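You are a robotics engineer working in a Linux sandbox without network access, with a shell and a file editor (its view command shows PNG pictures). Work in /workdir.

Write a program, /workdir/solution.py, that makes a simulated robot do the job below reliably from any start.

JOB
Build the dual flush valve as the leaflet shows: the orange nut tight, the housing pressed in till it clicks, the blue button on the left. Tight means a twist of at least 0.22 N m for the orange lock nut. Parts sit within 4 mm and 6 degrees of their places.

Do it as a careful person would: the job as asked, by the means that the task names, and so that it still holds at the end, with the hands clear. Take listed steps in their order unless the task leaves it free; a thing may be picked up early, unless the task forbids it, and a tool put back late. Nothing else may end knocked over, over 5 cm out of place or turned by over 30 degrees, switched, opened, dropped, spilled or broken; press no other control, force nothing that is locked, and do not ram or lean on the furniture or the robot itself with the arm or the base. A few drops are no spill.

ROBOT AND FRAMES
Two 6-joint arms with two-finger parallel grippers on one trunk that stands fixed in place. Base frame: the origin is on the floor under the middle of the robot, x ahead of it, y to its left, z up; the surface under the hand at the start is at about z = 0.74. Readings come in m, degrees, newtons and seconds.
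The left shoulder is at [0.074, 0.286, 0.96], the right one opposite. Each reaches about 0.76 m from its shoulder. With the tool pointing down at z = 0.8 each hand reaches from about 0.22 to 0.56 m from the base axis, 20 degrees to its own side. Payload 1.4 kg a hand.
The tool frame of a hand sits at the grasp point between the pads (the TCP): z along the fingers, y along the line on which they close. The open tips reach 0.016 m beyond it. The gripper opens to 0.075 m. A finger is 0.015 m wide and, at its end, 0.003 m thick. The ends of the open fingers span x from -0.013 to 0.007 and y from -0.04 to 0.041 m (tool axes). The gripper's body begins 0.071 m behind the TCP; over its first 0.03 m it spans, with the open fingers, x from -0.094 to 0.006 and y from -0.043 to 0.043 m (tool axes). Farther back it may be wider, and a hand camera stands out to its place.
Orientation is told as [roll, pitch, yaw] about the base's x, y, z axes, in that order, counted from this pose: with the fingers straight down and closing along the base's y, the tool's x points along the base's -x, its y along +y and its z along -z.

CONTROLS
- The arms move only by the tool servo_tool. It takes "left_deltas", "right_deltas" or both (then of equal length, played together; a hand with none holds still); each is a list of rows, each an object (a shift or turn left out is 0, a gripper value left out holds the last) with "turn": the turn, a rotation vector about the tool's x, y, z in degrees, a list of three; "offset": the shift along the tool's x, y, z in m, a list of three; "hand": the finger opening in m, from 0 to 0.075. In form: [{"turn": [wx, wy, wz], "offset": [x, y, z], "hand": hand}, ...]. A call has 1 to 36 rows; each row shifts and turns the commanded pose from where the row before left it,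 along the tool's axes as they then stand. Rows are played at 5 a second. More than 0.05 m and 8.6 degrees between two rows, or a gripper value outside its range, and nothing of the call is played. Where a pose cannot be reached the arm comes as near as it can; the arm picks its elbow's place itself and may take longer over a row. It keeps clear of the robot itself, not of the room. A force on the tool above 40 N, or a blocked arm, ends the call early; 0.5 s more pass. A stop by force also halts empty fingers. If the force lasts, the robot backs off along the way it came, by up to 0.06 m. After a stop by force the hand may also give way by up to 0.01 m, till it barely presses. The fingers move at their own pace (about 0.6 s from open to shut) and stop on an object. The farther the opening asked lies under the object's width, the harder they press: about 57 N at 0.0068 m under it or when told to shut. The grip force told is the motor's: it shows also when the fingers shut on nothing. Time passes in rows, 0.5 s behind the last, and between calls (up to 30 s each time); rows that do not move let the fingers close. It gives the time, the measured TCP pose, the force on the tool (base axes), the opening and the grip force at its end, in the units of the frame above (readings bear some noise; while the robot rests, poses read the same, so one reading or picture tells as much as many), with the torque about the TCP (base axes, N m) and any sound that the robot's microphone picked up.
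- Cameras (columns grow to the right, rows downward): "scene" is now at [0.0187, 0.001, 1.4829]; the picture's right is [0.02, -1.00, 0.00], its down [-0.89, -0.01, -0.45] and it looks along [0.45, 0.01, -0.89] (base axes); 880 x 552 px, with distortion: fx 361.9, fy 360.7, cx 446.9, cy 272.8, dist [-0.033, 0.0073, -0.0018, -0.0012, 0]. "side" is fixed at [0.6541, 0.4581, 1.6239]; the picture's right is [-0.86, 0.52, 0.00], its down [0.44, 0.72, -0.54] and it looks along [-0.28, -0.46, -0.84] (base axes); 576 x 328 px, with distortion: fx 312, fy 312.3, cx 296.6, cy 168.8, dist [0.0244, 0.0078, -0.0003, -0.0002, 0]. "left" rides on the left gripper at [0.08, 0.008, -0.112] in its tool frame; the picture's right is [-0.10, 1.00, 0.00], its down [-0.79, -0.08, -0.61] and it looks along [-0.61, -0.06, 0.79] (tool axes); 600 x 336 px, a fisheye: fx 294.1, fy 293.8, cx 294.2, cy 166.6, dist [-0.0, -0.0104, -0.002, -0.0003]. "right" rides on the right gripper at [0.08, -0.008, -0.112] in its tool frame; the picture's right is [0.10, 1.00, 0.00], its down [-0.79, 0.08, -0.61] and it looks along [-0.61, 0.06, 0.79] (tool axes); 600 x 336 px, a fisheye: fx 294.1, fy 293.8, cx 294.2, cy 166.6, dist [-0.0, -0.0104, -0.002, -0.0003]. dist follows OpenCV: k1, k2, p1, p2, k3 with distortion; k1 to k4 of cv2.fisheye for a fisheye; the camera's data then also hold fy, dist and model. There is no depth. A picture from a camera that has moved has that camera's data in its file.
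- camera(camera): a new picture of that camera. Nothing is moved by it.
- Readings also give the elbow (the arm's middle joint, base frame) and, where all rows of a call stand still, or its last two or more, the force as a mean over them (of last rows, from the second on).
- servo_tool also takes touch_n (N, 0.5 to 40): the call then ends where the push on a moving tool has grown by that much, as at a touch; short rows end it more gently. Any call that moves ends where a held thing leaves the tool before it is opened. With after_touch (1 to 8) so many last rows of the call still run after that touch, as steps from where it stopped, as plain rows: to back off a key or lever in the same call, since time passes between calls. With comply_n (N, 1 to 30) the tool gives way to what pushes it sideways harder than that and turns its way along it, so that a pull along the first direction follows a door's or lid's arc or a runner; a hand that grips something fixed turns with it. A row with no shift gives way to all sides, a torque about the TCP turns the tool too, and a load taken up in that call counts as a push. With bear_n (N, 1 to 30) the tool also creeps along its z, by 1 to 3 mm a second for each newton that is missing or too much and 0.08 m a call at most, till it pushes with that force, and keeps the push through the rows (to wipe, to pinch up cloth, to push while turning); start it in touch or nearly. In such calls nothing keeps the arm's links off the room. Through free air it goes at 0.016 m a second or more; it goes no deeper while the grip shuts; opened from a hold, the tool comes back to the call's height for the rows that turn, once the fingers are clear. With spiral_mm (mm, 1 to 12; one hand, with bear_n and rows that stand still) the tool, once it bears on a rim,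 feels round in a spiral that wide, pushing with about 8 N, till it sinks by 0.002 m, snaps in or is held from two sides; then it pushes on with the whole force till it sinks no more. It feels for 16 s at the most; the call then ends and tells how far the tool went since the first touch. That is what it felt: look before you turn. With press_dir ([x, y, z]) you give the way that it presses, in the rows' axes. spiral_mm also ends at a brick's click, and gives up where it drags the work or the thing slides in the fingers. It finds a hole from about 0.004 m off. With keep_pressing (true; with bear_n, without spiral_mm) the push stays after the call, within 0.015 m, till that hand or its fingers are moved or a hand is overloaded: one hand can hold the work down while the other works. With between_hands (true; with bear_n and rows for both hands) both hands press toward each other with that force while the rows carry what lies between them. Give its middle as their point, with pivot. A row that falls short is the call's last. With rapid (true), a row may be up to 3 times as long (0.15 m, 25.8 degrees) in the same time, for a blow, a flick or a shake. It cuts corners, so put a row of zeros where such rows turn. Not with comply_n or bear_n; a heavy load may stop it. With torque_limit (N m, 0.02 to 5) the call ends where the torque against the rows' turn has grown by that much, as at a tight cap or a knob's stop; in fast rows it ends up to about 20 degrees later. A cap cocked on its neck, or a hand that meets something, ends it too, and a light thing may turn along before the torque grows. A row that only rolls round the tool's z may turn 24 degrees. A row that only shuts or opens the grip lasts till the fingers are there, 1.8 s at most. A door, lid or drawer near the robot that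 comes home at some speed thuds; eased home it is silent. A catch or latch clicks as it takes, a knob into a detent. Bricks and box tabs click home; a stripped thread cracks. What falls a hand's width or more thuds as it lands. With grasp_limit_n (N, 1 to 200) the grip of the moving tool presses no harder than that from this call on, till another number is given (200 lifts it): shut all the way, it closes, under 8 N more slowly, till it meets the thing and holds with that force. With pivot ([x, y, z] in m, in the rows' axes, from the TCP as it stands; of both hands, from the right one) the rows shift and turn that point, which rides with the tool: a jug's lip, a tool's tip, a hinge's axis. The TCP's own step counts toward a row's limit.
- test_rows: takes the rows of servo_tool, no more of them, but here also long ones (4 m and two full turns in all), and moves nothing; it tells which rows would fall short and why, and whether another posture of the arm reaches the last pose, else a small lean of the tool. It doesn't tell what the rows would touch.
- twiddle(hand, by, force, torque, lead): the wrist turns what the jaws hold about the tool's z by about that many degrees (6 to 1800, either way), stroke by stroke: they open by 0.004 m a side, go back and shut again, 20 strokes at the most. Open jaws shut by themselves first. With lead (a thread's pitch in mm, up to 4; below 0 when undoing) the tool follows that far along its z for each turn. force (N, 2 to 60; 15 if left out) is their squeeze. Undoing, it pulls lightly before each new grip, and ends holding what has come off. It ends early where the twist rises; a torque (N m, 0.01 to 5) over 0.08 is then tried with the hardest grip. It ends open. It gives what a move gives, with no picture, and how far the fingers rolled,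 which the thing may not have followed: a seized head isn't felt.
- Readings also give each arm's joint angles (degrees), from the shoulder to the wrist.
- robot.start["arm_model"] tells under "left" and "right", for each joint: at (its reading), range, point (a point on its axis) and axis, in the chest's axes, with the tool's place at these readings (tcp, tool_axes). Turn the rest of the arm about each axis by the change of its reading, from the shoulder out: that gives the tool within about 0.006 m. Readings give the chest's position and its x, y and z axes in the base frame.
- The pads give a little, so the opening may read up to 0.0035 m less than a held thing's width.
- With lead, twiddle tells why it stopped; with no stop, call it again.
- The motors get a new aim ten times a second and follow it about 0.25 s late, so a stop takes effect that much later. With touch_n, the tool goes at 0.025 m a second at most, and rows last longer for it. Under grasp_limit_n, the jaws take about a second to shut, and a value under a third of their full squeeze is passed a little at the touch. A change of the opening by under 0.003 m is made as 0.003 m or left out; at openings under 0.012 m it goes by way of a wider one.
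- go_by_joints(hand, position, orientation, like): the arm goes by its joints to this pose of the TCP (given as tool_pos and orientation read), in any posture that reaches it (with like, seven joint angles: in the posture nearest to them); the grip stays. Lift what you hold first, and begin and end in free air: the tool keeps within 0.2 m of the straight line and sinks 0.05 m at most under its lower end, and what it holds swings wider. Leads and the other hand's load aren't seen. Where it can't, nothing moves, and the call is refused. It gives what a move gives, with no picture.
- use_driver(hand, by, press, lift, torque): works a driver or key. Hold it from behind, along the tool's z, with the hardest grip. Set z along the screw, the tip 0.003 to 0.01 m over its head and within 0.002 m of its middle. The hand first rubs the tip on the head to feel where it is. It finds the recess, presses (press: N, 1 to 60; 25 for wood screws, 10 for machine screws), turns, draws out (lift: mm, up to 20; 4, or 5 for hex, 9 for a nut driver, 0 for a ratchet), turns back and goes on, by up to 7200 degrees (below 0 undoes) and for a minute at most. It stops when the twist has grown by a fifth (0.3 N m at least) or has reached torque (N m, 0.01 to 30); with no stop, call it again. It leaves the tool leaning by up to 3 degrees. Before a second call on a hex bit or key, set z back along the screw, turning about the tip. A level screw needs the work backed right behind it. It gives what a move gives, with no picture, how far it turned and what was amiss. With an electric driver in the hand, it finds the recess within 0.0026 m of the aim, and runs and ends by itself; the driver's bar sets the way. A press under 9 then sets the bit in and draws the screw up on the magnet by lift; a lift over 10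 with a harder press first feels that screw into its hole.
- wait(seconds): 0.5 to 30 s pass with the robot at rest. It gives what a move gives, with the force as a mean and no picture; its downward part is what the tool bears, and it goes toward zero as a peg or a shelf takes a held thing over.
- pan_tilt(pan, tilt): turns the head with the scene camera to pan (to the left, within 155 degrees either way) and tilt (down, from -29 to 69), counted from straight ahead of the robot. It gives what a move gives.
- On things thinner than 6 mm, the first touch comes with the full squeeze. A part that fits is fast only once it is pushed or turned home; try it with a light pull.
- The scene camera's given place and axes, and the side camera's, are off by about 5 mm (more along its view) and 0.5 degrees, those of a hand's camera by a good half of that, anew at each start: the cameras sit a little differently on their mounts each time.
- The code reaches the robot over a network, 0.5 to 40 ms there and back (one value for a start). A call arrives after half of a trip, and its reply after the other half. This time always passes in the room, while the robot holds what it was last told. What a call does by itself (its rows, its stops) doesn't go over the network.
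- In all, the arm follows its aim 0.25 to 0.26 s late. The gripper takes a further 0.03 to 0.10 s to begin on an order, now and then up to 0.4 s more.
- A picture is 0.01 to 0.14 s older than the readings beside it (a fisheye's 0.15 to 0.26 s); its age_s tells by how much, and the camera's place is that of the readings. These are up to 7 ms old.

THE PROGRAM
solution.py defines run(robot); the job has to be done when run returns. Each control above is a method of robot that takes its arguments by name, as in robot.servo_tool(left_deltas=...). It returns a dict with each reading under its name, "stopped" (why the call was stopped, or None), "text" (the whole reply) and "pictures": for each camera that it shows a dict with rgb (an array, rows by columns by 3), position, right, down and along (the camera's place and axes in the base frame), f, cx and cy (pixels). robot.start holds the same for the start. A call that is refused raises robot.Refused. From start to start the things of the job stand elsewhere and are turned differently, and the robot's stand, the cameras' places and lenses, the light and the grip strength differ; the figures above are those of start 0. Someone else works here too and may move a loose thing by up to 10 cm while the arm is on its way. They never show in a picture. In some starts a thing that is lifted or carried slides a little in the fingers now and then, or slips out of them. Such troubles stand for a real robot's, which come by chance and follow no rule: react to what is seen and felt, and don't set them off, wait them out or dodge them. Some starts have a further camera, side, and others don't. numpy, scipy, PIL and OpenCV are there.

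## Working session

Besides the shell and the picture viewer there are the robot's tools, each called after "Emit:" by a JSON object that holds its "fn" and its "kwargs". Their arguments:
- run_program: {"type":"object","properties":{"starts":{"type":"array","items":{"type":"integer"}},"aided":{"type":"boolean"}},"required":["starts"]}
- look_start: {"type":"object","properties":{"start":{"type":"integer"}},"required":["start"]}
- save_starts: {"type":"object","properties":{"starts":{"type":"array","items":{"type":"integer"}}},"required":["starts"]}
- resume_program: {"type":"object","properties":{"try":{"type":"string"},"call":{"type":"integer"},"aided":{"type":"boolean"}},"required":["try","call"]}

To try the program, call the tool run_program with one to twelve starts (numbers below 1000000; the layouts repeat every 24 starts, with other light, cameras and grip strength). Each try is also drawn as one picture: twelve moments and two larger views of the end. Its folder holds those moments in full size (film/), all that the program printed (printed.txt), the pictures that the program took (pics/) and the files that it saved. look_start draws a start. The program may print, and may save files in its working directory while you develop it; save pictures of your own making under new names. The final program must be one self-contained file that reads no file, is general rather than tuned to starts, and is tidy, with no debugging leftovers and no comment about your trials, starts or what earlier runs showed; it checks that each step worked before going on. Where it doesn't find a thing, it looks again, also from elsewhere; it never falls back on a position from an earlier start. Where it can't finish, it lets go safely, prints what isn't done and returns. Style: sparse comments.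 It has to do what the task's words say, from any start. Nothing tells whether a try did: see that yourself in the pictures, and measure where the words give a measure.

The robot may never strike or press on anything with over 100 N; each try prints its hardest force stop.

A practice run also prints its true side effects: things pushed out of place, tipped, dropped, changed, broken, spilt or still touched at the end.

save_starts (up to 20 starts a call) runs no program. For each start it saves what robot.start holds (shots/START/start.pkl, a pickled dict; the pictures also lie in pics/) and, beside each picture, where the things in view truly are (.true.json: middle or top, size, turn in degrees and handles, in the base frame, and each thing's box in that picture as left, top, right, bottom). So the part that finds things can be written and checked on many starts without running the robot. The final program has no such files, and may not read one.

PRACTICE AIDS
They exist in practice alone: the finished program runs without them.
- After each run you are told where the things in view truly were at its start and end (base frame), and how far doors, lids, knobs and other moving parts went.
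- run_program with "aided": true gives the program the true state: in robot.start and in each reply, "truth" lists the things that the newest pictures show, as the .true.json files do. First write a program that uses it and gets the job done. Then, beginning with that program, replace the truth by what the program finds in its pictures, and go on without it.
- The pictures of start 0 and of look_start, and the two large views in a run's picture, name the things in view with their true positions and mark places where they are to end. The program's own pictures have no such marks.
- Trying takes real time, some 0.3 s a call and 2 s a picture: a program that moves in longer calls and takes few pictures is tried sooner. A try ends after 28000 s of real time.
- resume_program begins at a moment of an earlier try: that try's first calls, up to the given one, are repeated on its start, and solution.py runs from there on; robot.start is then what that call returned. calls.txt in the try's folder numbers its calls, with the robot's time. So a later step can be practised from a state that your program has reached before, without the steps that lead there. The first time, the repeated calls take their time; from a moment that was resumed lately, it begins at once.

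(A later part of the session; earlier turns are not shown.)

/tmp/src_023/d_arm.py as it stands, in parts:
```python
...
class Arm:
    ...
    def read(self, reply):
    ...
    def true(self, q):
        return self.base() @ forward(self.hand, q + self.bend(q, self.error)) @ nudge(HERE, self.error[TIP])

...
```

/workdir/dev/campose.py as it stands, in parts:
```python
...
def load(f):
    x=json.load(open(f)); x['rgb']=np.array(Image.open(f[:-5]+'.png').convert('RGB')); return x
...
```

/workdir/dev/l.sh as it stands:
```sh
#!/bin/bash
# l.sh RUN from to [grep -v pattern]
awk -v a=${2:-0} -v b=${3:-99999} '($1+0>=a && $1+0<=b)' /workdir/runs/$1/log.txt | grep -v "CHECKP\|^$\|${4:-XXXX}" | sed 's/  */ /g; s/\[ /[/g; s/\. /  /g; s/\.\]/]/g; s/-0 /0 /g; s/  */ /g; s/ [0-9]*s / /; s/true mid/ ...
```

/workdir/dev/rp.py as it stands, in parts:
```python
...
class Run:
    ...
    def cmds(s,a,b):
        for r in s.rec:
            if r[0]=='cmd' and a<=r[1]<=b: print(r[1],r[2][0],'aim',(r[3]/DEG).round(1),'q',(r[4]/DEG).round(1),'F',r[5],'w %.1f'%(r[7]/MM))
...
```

```bash
cd /workdir && W=130 dev/l.sh 023_start58 850 905 "fit \|RECONS\|settle\| g \[\|REPAIR\|RECOVER" | tail -42; echo; W=130 dev/l.sh 023_start61 600 614 "fit \|RECONS\|settle\| g \[\|REPAIR\|RECOVER" | tail; W=130 dev/l.sh 023_start61 770 800 "fit \|RECONS\|settle\| g \[\|REPAIR\|RECOVER" | tail -24
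```

```text
 868 g [1.6 2.6 5.4 0.9 -0.6 0.2] [1.6 2.8 157.3 -0.6 -0.9 -179.6] F [7.6 5.7 2.7] push 0
 869 g [-0.5 -0.9 0.7 -0.2 -0.1 -0.1] [-0.5 -0.8 154.5 -0.1 0.2 -179.9] F [-9 -5.7 0.1] push 3
 870 g [4.5 3.6 4.8 0.9 -1.2 0 ] [4.5 3.6 150.3 -1.2 -0.9 -179.9] F [3.7 2.3 6.6] push 3
 871 g [4.1 3.4 3.2 0.9 -1 -0.1] [4.1 3.5 150 -1 -0.9 180 ] F [2.7 1.9 7.2] push 3
 872 g [1.5 1.5 0 0.4 -0.4 0 ] [1.5 1.6 146.6 -0.4 -0.4 -179.9] F [-3.8 -2.2 8 ] push 6
 873 g [1.5 2.3 4.3 0.5 -0.5 0.1] [1.5 2.3 147.4 -0.5 -0.5 -179.9] F [1.9 0.3 6.7] push 3
 874 g [2 1.4 2.7 0.4 -0.5 0 ] [2 1.4 146.6 -0.5 -0.4 -180 ] F [4 2.5 10.9] push 6
 877 bridge 379/0.66/0.54 [2.3 1.7 149.2 -0.5 7.2 -179.8] T [1 2 154] tilt 8 yaw 90.0 err [1.2 0.4 0.6]
 877 left leg 31/0.56/0.45 [0 45 18.1 -2.9 0.4 15 ] T [0 46 87] tilt 1 yaw -75.0 err [-3.5 -0.5 -1 ]
 877 right leg 112/0.43/0.39 [-0.1 -45 17.9 -1.2 0.1 45 ] T [2 -45 87] tilt 2 yaw -45.0 err [-3.5 0.1 -1.1]
 878 g [-0.6 -0.4 -3.1 -0.2 0.4 -0.1] [-5.4 0.2 159.9 0.4 0.2 -177.6] F [8.8 6.2 -0.5]
 878 ALIGN bridge 0.1550
 880 bridge 390/0.67/0.57 [-7.5 0.8 158.5 0.7 0.3 -177.4] T [-8 1 164] tilt 0 yaw 93.0 err [0.6 -0.2 0 ]
 880 left leg 66/0.48/0.21 [0 45 18.1 -2.9 0.3 15 ] T [-5 45 87] tilt 4 yaw -77.0 err [1.5 0.4 -1 ]
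 880 right leg 112/0.36/0.31 [0 -45 19 0 0.1 45 ] T [-1 -45 87] tilt 0 yaw -45.0 err [1 0.2 0 ]
 881 g [-1.8 -0.9 -4.1 -0.3 0.5 0.3] [-9.4 -0.2 168.8 1.1 0.6 -177.1] F [-0.7 -0.4 -5 ]
 883 bridge 392/0.66/0.53 [-10 -0.6 168.2 1 0.7 -177 ] T [-11 0 173] tilt 1 yaw 93.0 err [1.1 -0.5 0.7]
 883 left leg 91/0.56/0.33 [0 45.1 17.7 -3.6 0.1 15 ] T [-5 45 87] tilt 4 yaw -77.0 err [0.7 0.2 -1.4]
 883 right leg 149/0.47/0.40 [0 -44.9 17.7 0.3 0 45 ] T [0 -45 87] tilt 0 yaw -45.0 err [0.3 0 -1.3]
 884 g [-0.3 -0.4 -2.6 -0.2 0.2 -0.1] [-10.3 -1 170.3 1.3 0.9 -177.1] F [-0.8 0.4 -3.9]
 886 bridge 392/0.67/0.53 [-11.1 -1.5 170.4 1.3 0.9 -177.1] T [-12 -1 176] tilt 1 yaw 93.0 err [1 -0.4 -0.1]
 886 left leg 94/0.59/0.32 [0 45.1 17.8 -3.6 0.1 15 ] T [-5 45 87] tilt 4 yaw -77.0 err [0.7 0.2 -1.4]
 886 right leg 145/0.48/0.35 [0 -45 16 0.3 0.1 45 ] T [0 -45 87] tilt 0 yaw -45.0 err [0.3 0.1 -3 ]
 886 TROUBLE its guides are not in place
 886 SET_ASIDE bridge
 887 g [-0.1 -0.2 1.2 -0.1 0 -0.1] [-11.2 -1.7 206.6 1.2 1 -177.1] F [-10.2 -5.3 -5 ]
 890 bridge 191/0.65/0.61 [-130.7 157.3 36.4 -0.6 0.1 -179.7] T [-131 158 41] tilt 1 yaw 90.0 err [0.2 -0.7 0.9]
 891 g [-0.9 -0.1 0.3 -0.1 0 0 ] [-131 159.5 5.1 0 0.1 -179.8] F [-4.4 -7 3.2]
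 891 DRIVE bridge -0.0022 
 892 g [-0.2 -0.4 1.3 -0.1 0 -0.1] [-130.3 159.2 2.9 0 0.1 -179.9] F [-5.2 -7.3 2.6] push 0
 893 g [-0.1 0 2.2 0 0 0 ] [-130.1 159.6 1.6 0 0 -179.9] F [-4.9 -6.5 2.4] push 0
 894 g [0.6 0.2 3.5 0.1 -0.1 -0.1] [-129.4 159.8 1.6 -0.1 -0.1 -180 ] F [-4.1 -6.5 2.6] push 0
 895 LET_GO bridge 0.0800
 896 fingers right 50.0 -> 50.2 0.1
 897 g [0.3 0 -1.4 0.2 -0.1 0.1] F [0.3 -1 -3.5]
 897 INSTALL bridge 
 897 INSPECT left leg right leg
 903 left leg 190/0.46/0.46 [0 45.1 17.7 -3.7 0.1 15 ] T [-5 45 87] tilt 4 yaw -77.0 err [0.6 0.2 -1.4]
 903 right leg 191/0.44/0.44 [0 -45 16 0.2 0 45 ] T [0 -45 87] tilt 0 yaw -45.0 err [0.2 0 -3 ]
 903 INSTALL left leg 
 903 FETCH left leg
 903 PICK left leg left [[0.45 0.13 0.86] az -45 t 23] 0.0120

 609 LET_GO left leg 0.0508
 610 fingers right 30.0 -> 30.2 0.0
 611 g [-1.7 -2.5 -4.6 -0.3 0.4 0 ] F [-5.9 -6.6 -2.5]
 613 left leg 171/0.43/0.43 [0 45 19.1 0.2 -0.1 60 ] T [0 45 87] tilt 0 yaw -30.0 err [0.2 -0.1 0.1]
 613 DONE left leg [0 45 19 0.2 -0.1 60 ] off 0.3 T [0 45 87] tilt 0 yaw -30.0 err [0.2 -0.1 0 ] cpu 175 real 2744
 613 INSTALL right leg 
 613 FETCH right leg
 613 LOSE right leg
 613 TROUBLE there is no way to grip it
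 614 g [-1.6 -1.8 -1.2 -0.1 0.3 0.1] F [1.6 0.5 -3.5]
 782 bridge 404/0.53/0.53 [-4.6 1.9 158.3 0.4 -0.5 -2.6] T [-5 2 164] tilt 1 yaw -92.0 err [0.4 -0.2 -0.2]
 782 left leg 84/0.47/0.47 [0 45.2 19.6 0.5 0.1 60 ] T [0 45 87] tilt 0 yaw -30.0 err [0.6 0.3 0.6]
 782 right leg 62/0.42/0.42 [0 -45 18.2 -3.4 -0.4 45 ] T [0 -44 87] tilt 0 yaw -47.0 err [-4.1 -1.5 -0.9]
 783 g [-1.5 -0.1 -5.3 0.2 0.6 -0.4] [-6.4 1.8 167.7 0.9 -0.7 -2.9] F [-6.4 4.9 -3.1]
 785 bridge 405/0.54/0.54 [-6.8 2.7 167.8 1.1 -0.7 -2.9] T [-7 2 173] tilt 1 yaw -93.0 err [0.3 0.7 0.3]
 785 left leg 114/0.36/0.36 [0 45 19 0 0 60] T [0 45 87] tilt 0 yaw -30.0 err [-0.1 0.1 0 ]
 785 right leg 82/0.38/0.38 [0 -45 18.2 -3.4 -0.4 45 ] T [0 -44 87] tilt 0 yaw -47.0 err [-4.1 -1.5 -0.9]
 786 g [-1.8 1 -4.1 0.5 0.5 0.1] [-8.8 3.9 168.9 1.6 -1.2 -2.8] F [-6.4 4 -3.9]
 788 bridge 404/0.53/0.53 [-9.3 4.6 168.8 1.7 -1.1 -2.9] T [-10 4 174] tilt 1 yaw -93.0 err [0.9 0.5 0.3]
 788 left leg 112/0.37/0.37 [0 45 19 0 0 60] T [0 45 87] tilt 0 yaw -30.0 err [0 0 -0]
 788 right leg 82/0.34/0.34 [0 -45 18.2 -3.4 -0.4 45 ] T [0 -44 87] tilt 0 yaw -47.0 err [-4.1 -1.5 -0.9]
 788 TROUBLE its guides are not in place
 788 SET_ASIDE bridge
 789 g [-1.3 -0.5 0.3 0.1 -0.1 -0.1] [-10.6 4.2 204.1 1.7 -1.2 -3 ] F [-8.1 4.8 -3.1]
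 793 bridge 195/0.62/0.62 [-131.1 161.1 35.6 -0.4 0 -0.6] T [-131 160 40] tilt 1 yaw -90.0 err [-0.2 1.1 1.1]
 794 g [-3 0.7 -1.3 0.4 0.6 0.1] [-132.1 160.6 3.5 0.6 -0.4 -0.1] F [0.1 -2 2.9]
 795 DRIVE bridge -0.0022 
 796 g [-2.2 0.7 0 0.2 0.6 0.1] [-131.3 160.5 0.1 0.6 -0.2 -0.1] F [-1.1 -0.2 5.3] push 0
 797 g [-1.8 0.7 2.8 0.1 0.7 0.2] [-130.9 160.6 -0.6 0.7 -0.1 0 ] F [-3.2 0.8 13.1] push 0
 798 LET_GO bridge 0.0800
 799 fingers left 50.0 -> 50.0 0.0
 800 g [1.5 0.2 3.3 -0.1 -0.4 0.1] F [-1.1 0.3 -3.5]
 800 INSTALL bridge 
 800 INSPECT left leg right leg
```

```bash
cd /workdir && W=130 dev/l.sh 023_start58 846 868 "fit \|RECONS\|REPAIR\|RECOVER" | tail -22; echo; W=130 dev/l.sh 023_start61 748 781 "fit \|RECONS\|settle\| g \[\|REPAIR\|RECOVER" | tail -22;  W=130 dev/l.sh 023_start61 800 812 "fit \|RECONS\|settle\| g \[\|REPAIR\|RECOVER"| head -8;  W=130 dev/l.sh 023_start61 614 665 "fit \|RECONS\|settle\| g \[\|REPAIR\|RECOVER" | grep "leg"; grep "right leg" runs/023_start61/log.txt | head -1
```

```text
 851 bridge 193/0.60/0.56 [-44.8 -284.7 111.1 0 -0.1 78.2] T [-45 -284 116] tilt 0 yaw -12.0 err [0.2 -0.7 0.6]
 851 INSERT bridge
 851 PRESENT bridge
 853 OBSERVE bridge 
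 854 THREAD bridge 0.1550 0.1406
 854 ALIGN bridge 0.1550
 856 bridge 408/0.64/0.53 [1.7 -2.6 188.4 0.1 0.5 179.3] T [1 -2 194] tilt 1 yaw 89.0 err [0.7 -0.5 -0.1]
 856 left leg 97/0.59/0.38 [0 45 18.2 0.3 0.2 15 ] T [0 45 87] tilt 0 yaw -75.0 err [0.4 0.3 -0.8]
 856 right leg 128/0.47/0.42 [0 -45 19 0 0 45] T [-1 -45 87] tilt 0 yaw -45.0 err [1 0.1 0 ]
 857 g [0.5 -1.2 -7.4 -0.6 0.6 -0.1] [1 -0.8 166.6 0.6 0.6 179.4] F [11.5 7.6 1.6]
 859 bridge 404/0.64/0.54 [0.4 -1.3 165.4 0.8 0.7 179.5] T [0 -1 170] tilt 1 yaw 90.0 err [0.4 -0.3 0.9]
 859 left leg 88/0.58/0.36 [0 45 19 -0.1 0.1 15 ] T [0 45 87] tilt 0 yaw -75.0 err [-0.1 0.1 0 ]
 859 right leg 149/0.45/0.45 [0 -45 19 0 0 45] T [-1 -45 87] tilt 0 yaw -45.0 err [1 0 0]
 863 settle 4 0.6 [-0.2 0.1 -0.1 -0.5 0.8 0 ]
 865 bridge 403/0.65/0.54 [-0.1 0.5 161 0.9 0.4 -179.9] T [-1 1 166] tilt 1 yaw 90.0 err [1 -0.5 0.5]
 865 left leg 87/0.58/0.25 [0 45 19 -0.1 0.1 15 ] T [0 45 87] tilt 0 yaw -75.0 err [-0.1 0.1 0 ]
 865 right leg 136/0.48/0.33 [0 -45 19 0.1 0 45 ] T [-1 -45 87] tilt 0 yaw -45.0 err [1.1 0 0 ]
 865 aligned [-0.1 0.3 6 -0.4 0.9 -0.1]
 865 PLUNGE bridge 0.1550
 867 plunged [-2.8 2.5 155.4 1.9 0.1 -179.3] F [-6.6 -5.4 0.2]
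 867 DRIVE bridge 0.1406 
 868 g [1.6 2.6 5.4 0.9 -0.6 0.2] [1.6 2.8 157.3 -0.6 -0.9 -179.6] F [7.6 5.7 2.7] push 0

 756 bridge 404/0.54/0.54 [-1.6 0 161 -0.3 0 -2.4] T [-2 0 166] tilt 2 yaw -92.0 err [0.4 0 0.5]
 756 left leg 107/0.40/0.40 [0 45 19 0.1 0 60 ] T [0 45 87] tilt 0 yaw -30.0 err [0.1 -0.1 0 ]
 756 right leg 83/0.39/0.39 [0 -45 18.6 -1.9 -0.2 45 ] T [0 -44 87] tilt 0 yaw -47.0 err [-2.2 -1.2 -0.4]
 762 bridge 404/0.54/0.54 [-1.9 0.7 158.2 -0.2 -0.2 -2.8] T [-2 1 163] tilt 1 yaw -93.0 err [0.1 -0.3 0.7]
 762 left leg 87/0.42/0.42 [0 45 19 0.1 0 60 ] T [0 45 87] tilt 0 yaw -30.0 err [0.1 0 0 ]
 762 right leg 61/0.43/0.43 [0 -45 18.6 -1.8 -0.2 45 ] T [0 -44 87] tilt 0 yaw -47.0 err [-2.2 -1.2 -0.4]
 770 bridge 406/0.52/0.52 [-2.4 -0.2 158.5 -0.3 0.2 -3.3] T [-3 0 164] tilt 1 yaw -93.0 err [0.5 -0.1 0 ]
 770 left leg 89/0.41/0.41 [0 45 19 0.1 0 60 ] T [0 45 87] tilt 0 yaw -30.0 err [0.1 0 0 ]
 770 right leg 62/0.41/0.41 [0 -45 18.6 -1.8 -0.2 45 ] T [0 -44 87] tilt 0 yaw -47.0 err [-2.2 -1.2 -0.4]
 770 aligned [-0.3 0.1 3.5 -0.2 -0.3 -0.4]
 770 PLUNGE bridge 0.1550
 772 plunged [-3.3 -1.8 154 0.4 0 -3 ] F [-2.5 1.2 1.3]
 772 DRIVE bridge 0.1406 
 773 g [2.3 -0.3 4.5 -0.2 -0.5 0.4] [0.5 -0.5 155 -0.5 0.2 -1.9] F [7.7 -4.2 3.6] push 0
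 774 g [2.5 -0.8 1.8 -0.3 -0.6 0.2] [0.5 -1 153.3 -0.6 0.3 -2.5] F [-0.7 0.5 6.3] push 3
 775 g [1.3 -1.2 3.1 -0.3 -0.4 0.1] [-0.2 -1.3 152.9 -0.4 0.3 -2 ] F [0.3 0.3 8.4] push 3
 776 g [1 -1.2 2.8 -0.3 -0.3 -0.1] [-0.5 -1.3 152.2 -0.3 0.3 -2 ] F [1.2 -0.4 11.4] push 6
 779 bridge 404/0.52/0.52 [0.1 -1.4 155.2 -0.6 0.3 -2.2] T [-1 -2 160] tilt 2 yaw -92.0 err [1 0.6 0.7]
 779 left leg 83/0.43/0.43 [0 45 19 0.1 -0.1 60 ] T [1 45 87] tilt 1 yaw -30.0 err [-0.9 -0.2 0 ]
 779 right leg 58/0.52/0.52 [0 -45.1 18.6 -1.9 -0.9 45 ] T [2 -45 87] tilt 2 yaw -47.0 err [-4.3 -1.2 -0.5]
 780 g [-2.3 2 -4.7 0.5 0.4 0.2] [-4.5 0.6 158.3 0.4 -0.5 -2.7] F [-7.3 5 -3.5]
 780 ALIGN bridge 0.1550
 800 g [1.5 0.2 3.3 -0.1 -0.4 0.1] F [-1.1 0.3 -3.5]
 800 INSTALL bridge 
 800 INSPECT left leg right leg
 805 left leg 210/0.44/0.44 [0 45 19 0.1 0.1 60 ] T [0 45 87] tilt 0 yaw -30.0 err [0.2 0.1 0 ]
 805 right leg 192/0.44/0.44 [-0.2 -45.2 17.7 0.3 0 45 ] T [0 -44 87] tilt 0 yaw -47.0 err [0.1 -1.1 -1.3]
 805 FETCH bridge
 805 PICK bridge left [[0.28 0.19 0.77] az -90 t 10] 0.0320
 808 bridge 182/0.80/0.80 [-131.3 160.8 0 0 0 0.1] T [-131 160 5] tilt 0 yaw -90.0 err [-0.3 0.8 0.5]
 615 INSTALL right leg 
 659 left leg [0 45 19 0.2 -0.1 60 ] T [0 45 87] tilt 0 yaw -30.0 err [0.2 -0.1 0 ]
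 659 right leg [64.1 -301.2 0 0 0 -0.2] T [65 -300 68] tilt 0 yaw -90.0 err [-0.9 -1.2 0 ]
 659 FETCH right leg
 659 PICK right leg right [[0.47 -0.27 0.84] az 0 t 20] 0.0120
 662 right leg 106/0.39/0.39 [62.1 -300.8 0 0 0 -0.2] T [65 -300 68] tilt 0 yaw -90.0 err [-2.9 -0.8 0 ]
 664 right leg 106/0.43/0.43 [61.4 -300.8 -0.2 0 0 -0.2] T [65 -300 68] tilt 0 yaw -90.0 err [-3.6 -0.8 -0.2]
  36   87s   search right leg 1 0.26 [  69. -302.   -1.] 4s
```

```bash
cd /workdir && ctx(){ n=$(grep "TROUBLE $2" runs/023_start$1/log.txt | sed -n "${5:-1}p" | awk '{print $1}'); echo "== $1 $2 @$n"; W=135 dev/l.sh 023_start$1 $((n-$3)) $((n+${6:-0})) "fit \|RECONS\|REPAIR\|INSTALL\|RECOVER\|DRIVE\|$4"; }; ctx 54 "the way is out" 12 "search\|tube\|float\|cage\|nut\|leg\|bridge\|button" | tail -8; ctx 68 "the way is out" 12 "search\|tube\|float\|cage\|nut\|leg\|bridge\|button" | tail -8; grep -h "^ *3[0-9] .* \(right leg\|left leg\) \[" runs/023_start61/log.txt | cut -c1-150;  grep -h "  bridge \[" runs/023_start53/log.txt | cut -c1-150; grep "PICK bridge" runs/023_start5[39]/log.txt | cut -c1-130; ctx 66 "it cannot be set" 18 "settle" | tail -8;  ctx 66 "the left arm" 3 "settle" | tail -4; ctx 51 "it is not where" 5 "settle" | tail -7;
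```

```text
 87 g [-0.9 -0.1 -0.6 0 0.1 -0.1] [-0.9 -0.1 56.2 0.1 0 -30.1] F [4.8 -3.6 13.6] push 9
 88 g [-0.3 0.3 1.6 -0.1 -0.1 -0.1] [-0.3 0.3 54.3 -0.1 0.1 -30.1] F [3.9 -4.9 14.9] push 9
 89 g [-0.5 0.5 3.5 0 0 0 ] [-0.5 0.5 54.3 0 0 -30 ] F [-8.1 8.4 10.8] push 9
 90 g [-0.3 0.5 2.8 0.1 0 0 ] [-0.3 0.5 53.6 0 -0.1 -30 ] F [-3.5 3.3 15.3] push 12
 91 g [-0.8 0.5 2.3 -0.1 0 0 ] [-0.8 0.5 52.4 0 0.1 -30 ] F [2.5 -1.8 21.1] push 15
 92 g [-1.1 0.8 2.7 0.1 0.2 -0.1] [-1.1 0.8 51.6 0.2 -0.1 -30.1] F [0.1 0.5 20.9] push 18
 95 red seal 193/0.36/0.31 [0.3 -0.5 57.8 -5.2 5.2 -30.1] T [0 0 65] tilt 8 yaw 135.0 err [-0.4 0.2 0.1]
 95 TROUBLE the way is out of reach
 66 g [0.2 -0.7 1.5 -0.2 0 -0.2] [0.2 -0.7 66.9 0 0.2 -30.2] F [7.7 -6.8 2.7] push 3
 67 g [-0.7 1.5 3.1 0 -0.1 0 ] [-0.7 1.5 66.5 -0.1 0 -30 ] F [5.3 -4.5 2.7] push 3
 68 g [-2.4 1.8 -0.2 0.5 0.7 -0.1] [-2.4 1.8 62.8 0.7 -0.5 -30.1] F [-2.2 0.7 7.8] push 6
 69 g [-1.7 1.2 -1.1 0.2 0.3 -0.1] [-1.7 1.2 58.2 0.3 -0.2 -30.1] F [-4.1 2.1 7.3] push 6
 70 g [-1.8 1.2 3.1 0.2 0.3 -0.1] [-1.8 1.2 57.8 0.3 -0.2 -30.1] F [-0.7 -0.3 8.5] push 6
 73 red seal 216/0.42/0.39 [-0.1 0.2 62.4 -7.4 7.5 -30 ] T [-1 1 69] tilt 14 yaw 28.0 err [-0.1 0.2 0.7]
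 73 PRESS red seal 
 73 TROUBLE the way is out of reach
  36   87s     left leg [  64.7 -240.7    0.     0.     0.    -0. ] true mid [  65. -240.   68.] tilt 0 yaw -90.0 err [-0.3 -0.7  0. ]
  36   87s     right leg [ 43.6  59.4  19.7   1.1 -57.2 -88.8] true mid [  65. -240.   68.] tilt 0 yaw -90.0 err [-20.1 231.4 -50.9]
  36   91s     bridge [ 122.  -347.     0.6   17.3    0.4   12.7] true mid [ 122. -345.    5.] tilt 0 yaw -77.0 err [ 1.7 -2.   0.8]
 697 1378s     bridge [ 124.  -346.1    0.     0.     0.    13. ] true mid [ 122. -345.    5.] tilt 0 yaw -77.0 err [ 2.  -1.1  0.5]
runs/023_start53/log.txt: 701 1401s PICK bridge right [[ 0.58 -0.22  0.77] az 103 t 0] 0.0320
runs/023_start53/log.txt: 728 1472s PICK bridge left [[ 0.41 -0.11  0.77] az -90 t 20] 0.0320
runs/023_start59/log.txt: 705 1348s PICK bridge right [[ 0.32 -0.21  0.77] az 18 t -0] 0.0320
runs/023_start59/log.txt: 730 1413s PICK bridge left [[ 0.36 -0.23  0.77] az -90 t 40] 0.0320
runs/023_start59/log.txt:1250 2072s PICK bridge with housing left [[0.4  0.08 0.92] az -0 t 12] 0.0600
1223 blue button 115/0.62/0.62 [66 -139.1 0.2 0 0 47.8] T [65 -138 24] tilt 0 yaw 48.0 err [1 -1.1 0.1]
1234 fingers left 0.0 -> 22.5 27.3
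1235 g [-1.6 1.3 -3.3 0.2 0.6 -0.2] [64 -137.5 106.8 0.6 -0.2 47.6] F [-1.6 -0.2 -4.2]
1236 blue button 84/0.56/0.36 [58.5 -139 107 3.8 1.2 46.6] T [60 -140 130] tilt 4 yaw 46.0 err [0.1 1.5 0.8]
1236 INSERT blue button
1236 PRESENT blue button
1236 TROUBLE it cannot be set in as it is held
1236 SET_ASIDE blue button
 850 REPLY None left hand out of reach, approached as far as the arm can: row 11 (row 11: the arm would meet the other arm; short by 0.
 851 RESET left
 851 REPLY None the left forearm leant on something, up to 6 N
 851 TROUBLE the left arm was held up: no room
 726 FETCH bridge
 726 PICK bridge right [[0.3 -0.3 0.77] az 16 t 10] 0.0320
 729 bridge 184/0.79/0.79 [-102.6 -282.3 0 0 0 106.1] T [-103 -282 5] tilt 0 yaw -164.0 err [0.4 -0.3 0.5]
 730 g [-2.4 -0.5 -3.1 -0.1 0.2 0.1] F [0.4 1.4 2.7]
 731 MISSING bridge
 731 LOSE bridge
 731 TROUBLE it is not where it was
```

```bash
cd /workdir && W=230 dev/l.sh 023_start66 846 856 "fit " | head -14; grep -l "leant on\|meet the other" runs/02[23]*/log.txt; grep -h "leant on\|meet the other" runs/02[23]*/log.txt | cut -c1-220; python - <<'EOF'
exec(open('/workdir/dev/rp.py').read())
R=Run('023_start66'); R.cmds(846,853)
L=[]
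for s in range(24):
    for f in glob.glob('/workdir/shots/%d/pics/*true.json'%s):
        T=json.load(open(f)); T=T if isinstance(T,list) else T.get('things',T)
        o=[t for t in T if 'outlet' in t['name']]; l=[t for t in T if 'leaflet' in t['name']]
        if o and l: L.append((s,round(1000*(l[0]['centre'][0]-o[0]['centre'][0])),round(1000*(l[0]['centre'][1]-o[0]['centre'][1])),l[0]['yaw'],l[0].get('size'))); break
print(L)
EOF
```

```text
 846 OBSERVE button housing 
 847 THREAD button housing 0.1515 0.1440
 847 ALIGN button housing 0.1515
 849 RECONSIDER button housing 0.29 True
 849 button housing 309/0.46/0.37 [-4.1 -4.5 191.1 2 46.5 0.9] T [-5 6 198] tilt 54 yaw 91.0 err [1.3 -0.6 0.2]
 849 bridge 383/0.61/0.61 [-0.2 0.1 140.6 0 -0.1 180 ] T [-1 0 146] tilt 0 yaw 90.0 err [0.9 0.1 0.1]
 850 REPLY None left hand out of reach, approached as far as the arm can: row 11 (row 11: the arm would meet the other arm; short by 0.002 m and 4.0 degrees) / the left forearm leant on something, up to 6 N
 851 RESET left
 851 REPLY None the left forearm leant on something, up to 6 N
 851 TROUBLE the left arm was held up: no room
 851 RECOVER button housing 
 852 REPLY None right hand out of reach, approached as far as the arm can: row 1 (row 1: the arm would meet the other arm; short by 0.004 m and 0.0 degrees) / the right forearm leant on something, up to 5 N
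 853 RESET right
 853 REPLY None the right forearm leant on something, up to 5 N
runs/022_start47/log.txt
runs/023_start66/log.txt
 176  351s REPLY None right hand out of reach, approached as far as the arm can: row 10 (row 10: the arm would meet the other arm; short by 0.005 m and 1.0 degrees)
 850 1646s REPLY None left hand out of reach, approached as far as the arm can: row 11 (row 11: the arm would meet the other arm; short by 0.002 m and 4.0 degrees) / the left forearm leant on something, up to 6 N
 851 1646s REPLY None the left forearm leant on something, up to 6 N
 852 1647s REPLY None right hand out of reach, approached as far as the arm can: row 1 (row 1: the arm would meet the other arm; short by 0.004 m and 0.0 degrees) / the right forearm leant on something, up to 5 N
 853 1648s REPLY None the right forearm leant on something, up to 5 N
 854 1649s REPLY None right hand out of reach, approached as far as the arm can: row 2 (row 2: the arm would meet the other arm; short by 0.008 m and 0.0 degrees) / the right forearm leant on something, up to 4 N
 856 1650s REPLY None right hand out of reach, approached as far as the arm can: row 2 (row 2: the arm would meet the other arm; short by 0.009 m and 0.0 degrees) / the right forearm leant on something, up to 4 N
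846 l aim [  7.   25.6  87.1  56.7  36.6 -82. ] q [  7.3  24.8  87.1  57.8  37.7 -81.6] F [-5.8 -1.   0.1] w 33.6
847 r aim [ 63.1  24.8  89.3  22.5 127.1  37.2] q [ 62.9  23.8  90.3  23.5 126.4  36.6] F [-2.2 -8.6 -0.9] w 75.0
[(0, 300, -31, -97.0, [0.42, 0.193, 0.265]), (1, 270, 83, -94.0, [0.42, 0.193, 0.265]), (3, 268, -57, -91.0, [0.42, 0.193, 0.265]), (8, 270, -11, -91.0, [0.42, 0.193, 0.265]), (9, 256, 91, -87.0, [0.42, 0.193, 0.265]), (10, 293, 61, -81.0, [0.42, 0.193, 0.265]), (11, 278, -56, -91.0, [0.42, 0.193, 0.265]), (13, 262, 41, -85.0, [0.42, 0.193, 0.265]), (14, 280, -99, -94.0, [0.42, 0.193, 0.265]), (15, 295, 50, -84.0, [0.42, 0.193, 0.265]), (18, 283, -35, -94.0, [0.42, 0.193, 0.265]), (21, 298, 4, -80.0, [0.42, 0.193, 0.265]), (22, 291, 61, -84.0, [0.42, 0.193, 0.265]), (23, 273, 69, -82.0, [0.42, 0.193, 0.265])]
```

```bash
cd /workdir && W=150 dev/l.sh 023_start66 828 847 "fit \|settle" | tail -16; W=150 dev/l.sh 023_start66 857 900 "fit \|settle\| g \[" | head -14 | cut -c1-140
```

```text
 828 button housing 238/0.64/0.61 [-150.7 -226.4 -0.2 0 0 71.7] T [-150 -226 12] tilt 0 yaw 162.0 err [-0.7 -0.4 -0.1]
 829 g [0.6 -3.1 3.9 -0.8 -0.2 0 ] F [0.4 -0.1 2.3]
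 830 RECONSIDER button housing 0.55 False
 830 button housing 238/0.55/0.53 [-150.3 -226.5 -0.4 0 0 71.9] T [-150 -226 12] tilt 0 yaw 162.0 err [-0.3 -0.5 -0.3]
 831 g [0.8 -2.3 1.8 -0.4 -0.4 0.1] F [1 -0.5 2.8]
 832 RECONSIDER button housing 0.44 False
 832 button housing 238/0.50/0.44 [-150.2 -226.5 -0.3 0 0 72.1] T [-150 -226 12] tilt 0 yaw 162.0 err [-0.2 -0.5 -0.2]
 843 fingers left 0.0 -> 33.6 43.2
 844 g [2.1 1.8 -1.9 0.3 -0.2 0 ] [-147.9 -224 107.8 -0.2 -0.3 72.1] F [-6.7 11.6 -2.3]
 845 RECONSIDER button housing 0.36 True
 845 button housing 221/0.52/0.47 [-161.5 -220.8 108.8 44.5 -14.6 72.7] T [-149 -225 122] tilt 0 yaw 162.0 err [-3.1 1.2 -6.2]
 845 INSERT button housing
 845 PRESENT button housing
 846 OBSERVE button housing 
 847 THREAD button housing 0.1515 0.1440
 847 ALIGN button housing 0.1515
 857 RESET right
 857 TROUBLE the right arm was held up: no room
 857 INSTALL button housing 
 857 INSERT button housing
 857 PRESENT button housing
 859 OBSERVE button housing 
 860 THREAD button housing 0.1515 0.1440
 860 ALIGN button housing 0.1515
 862 RECONSIDER button housing 0.43 False
 862 button housing 356/0.49/0.44 [-0.1 0.5 185.7 -0.5 0.4 -0.5] T [-1 1 198] tilt 0 yaw 89.0 err [0.8 -0.4 -0.2]
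 862 bridge 278/0.67/0.67 [0 0 140.6 0 0 -179.9] T [-1 0 146] tilt 0 yaw 90.0 err [1 0 0.1]
 863 g [0.7 -0.6 0.7 0.1 -0.4 -0.2] [1 -0.8 171.2 -0.4 -0.1 -0.1] F [0.7 1.2 2.2]
 865 button housing 356/0.49/0.43 [0.8 0.5 171.5 -0.1 -0.2 -0.5] T [0 1 184] tilt 0 yaw 89.0 err [0.8 -0.6 -0.4]
 865 bridge 268/0.67/0.67 [0.1 -0.1 140.6 0 0 180 ] T [-1 0 146] tilt 0 yaw 90.0 err [1.1 -0.1 0.1]
```

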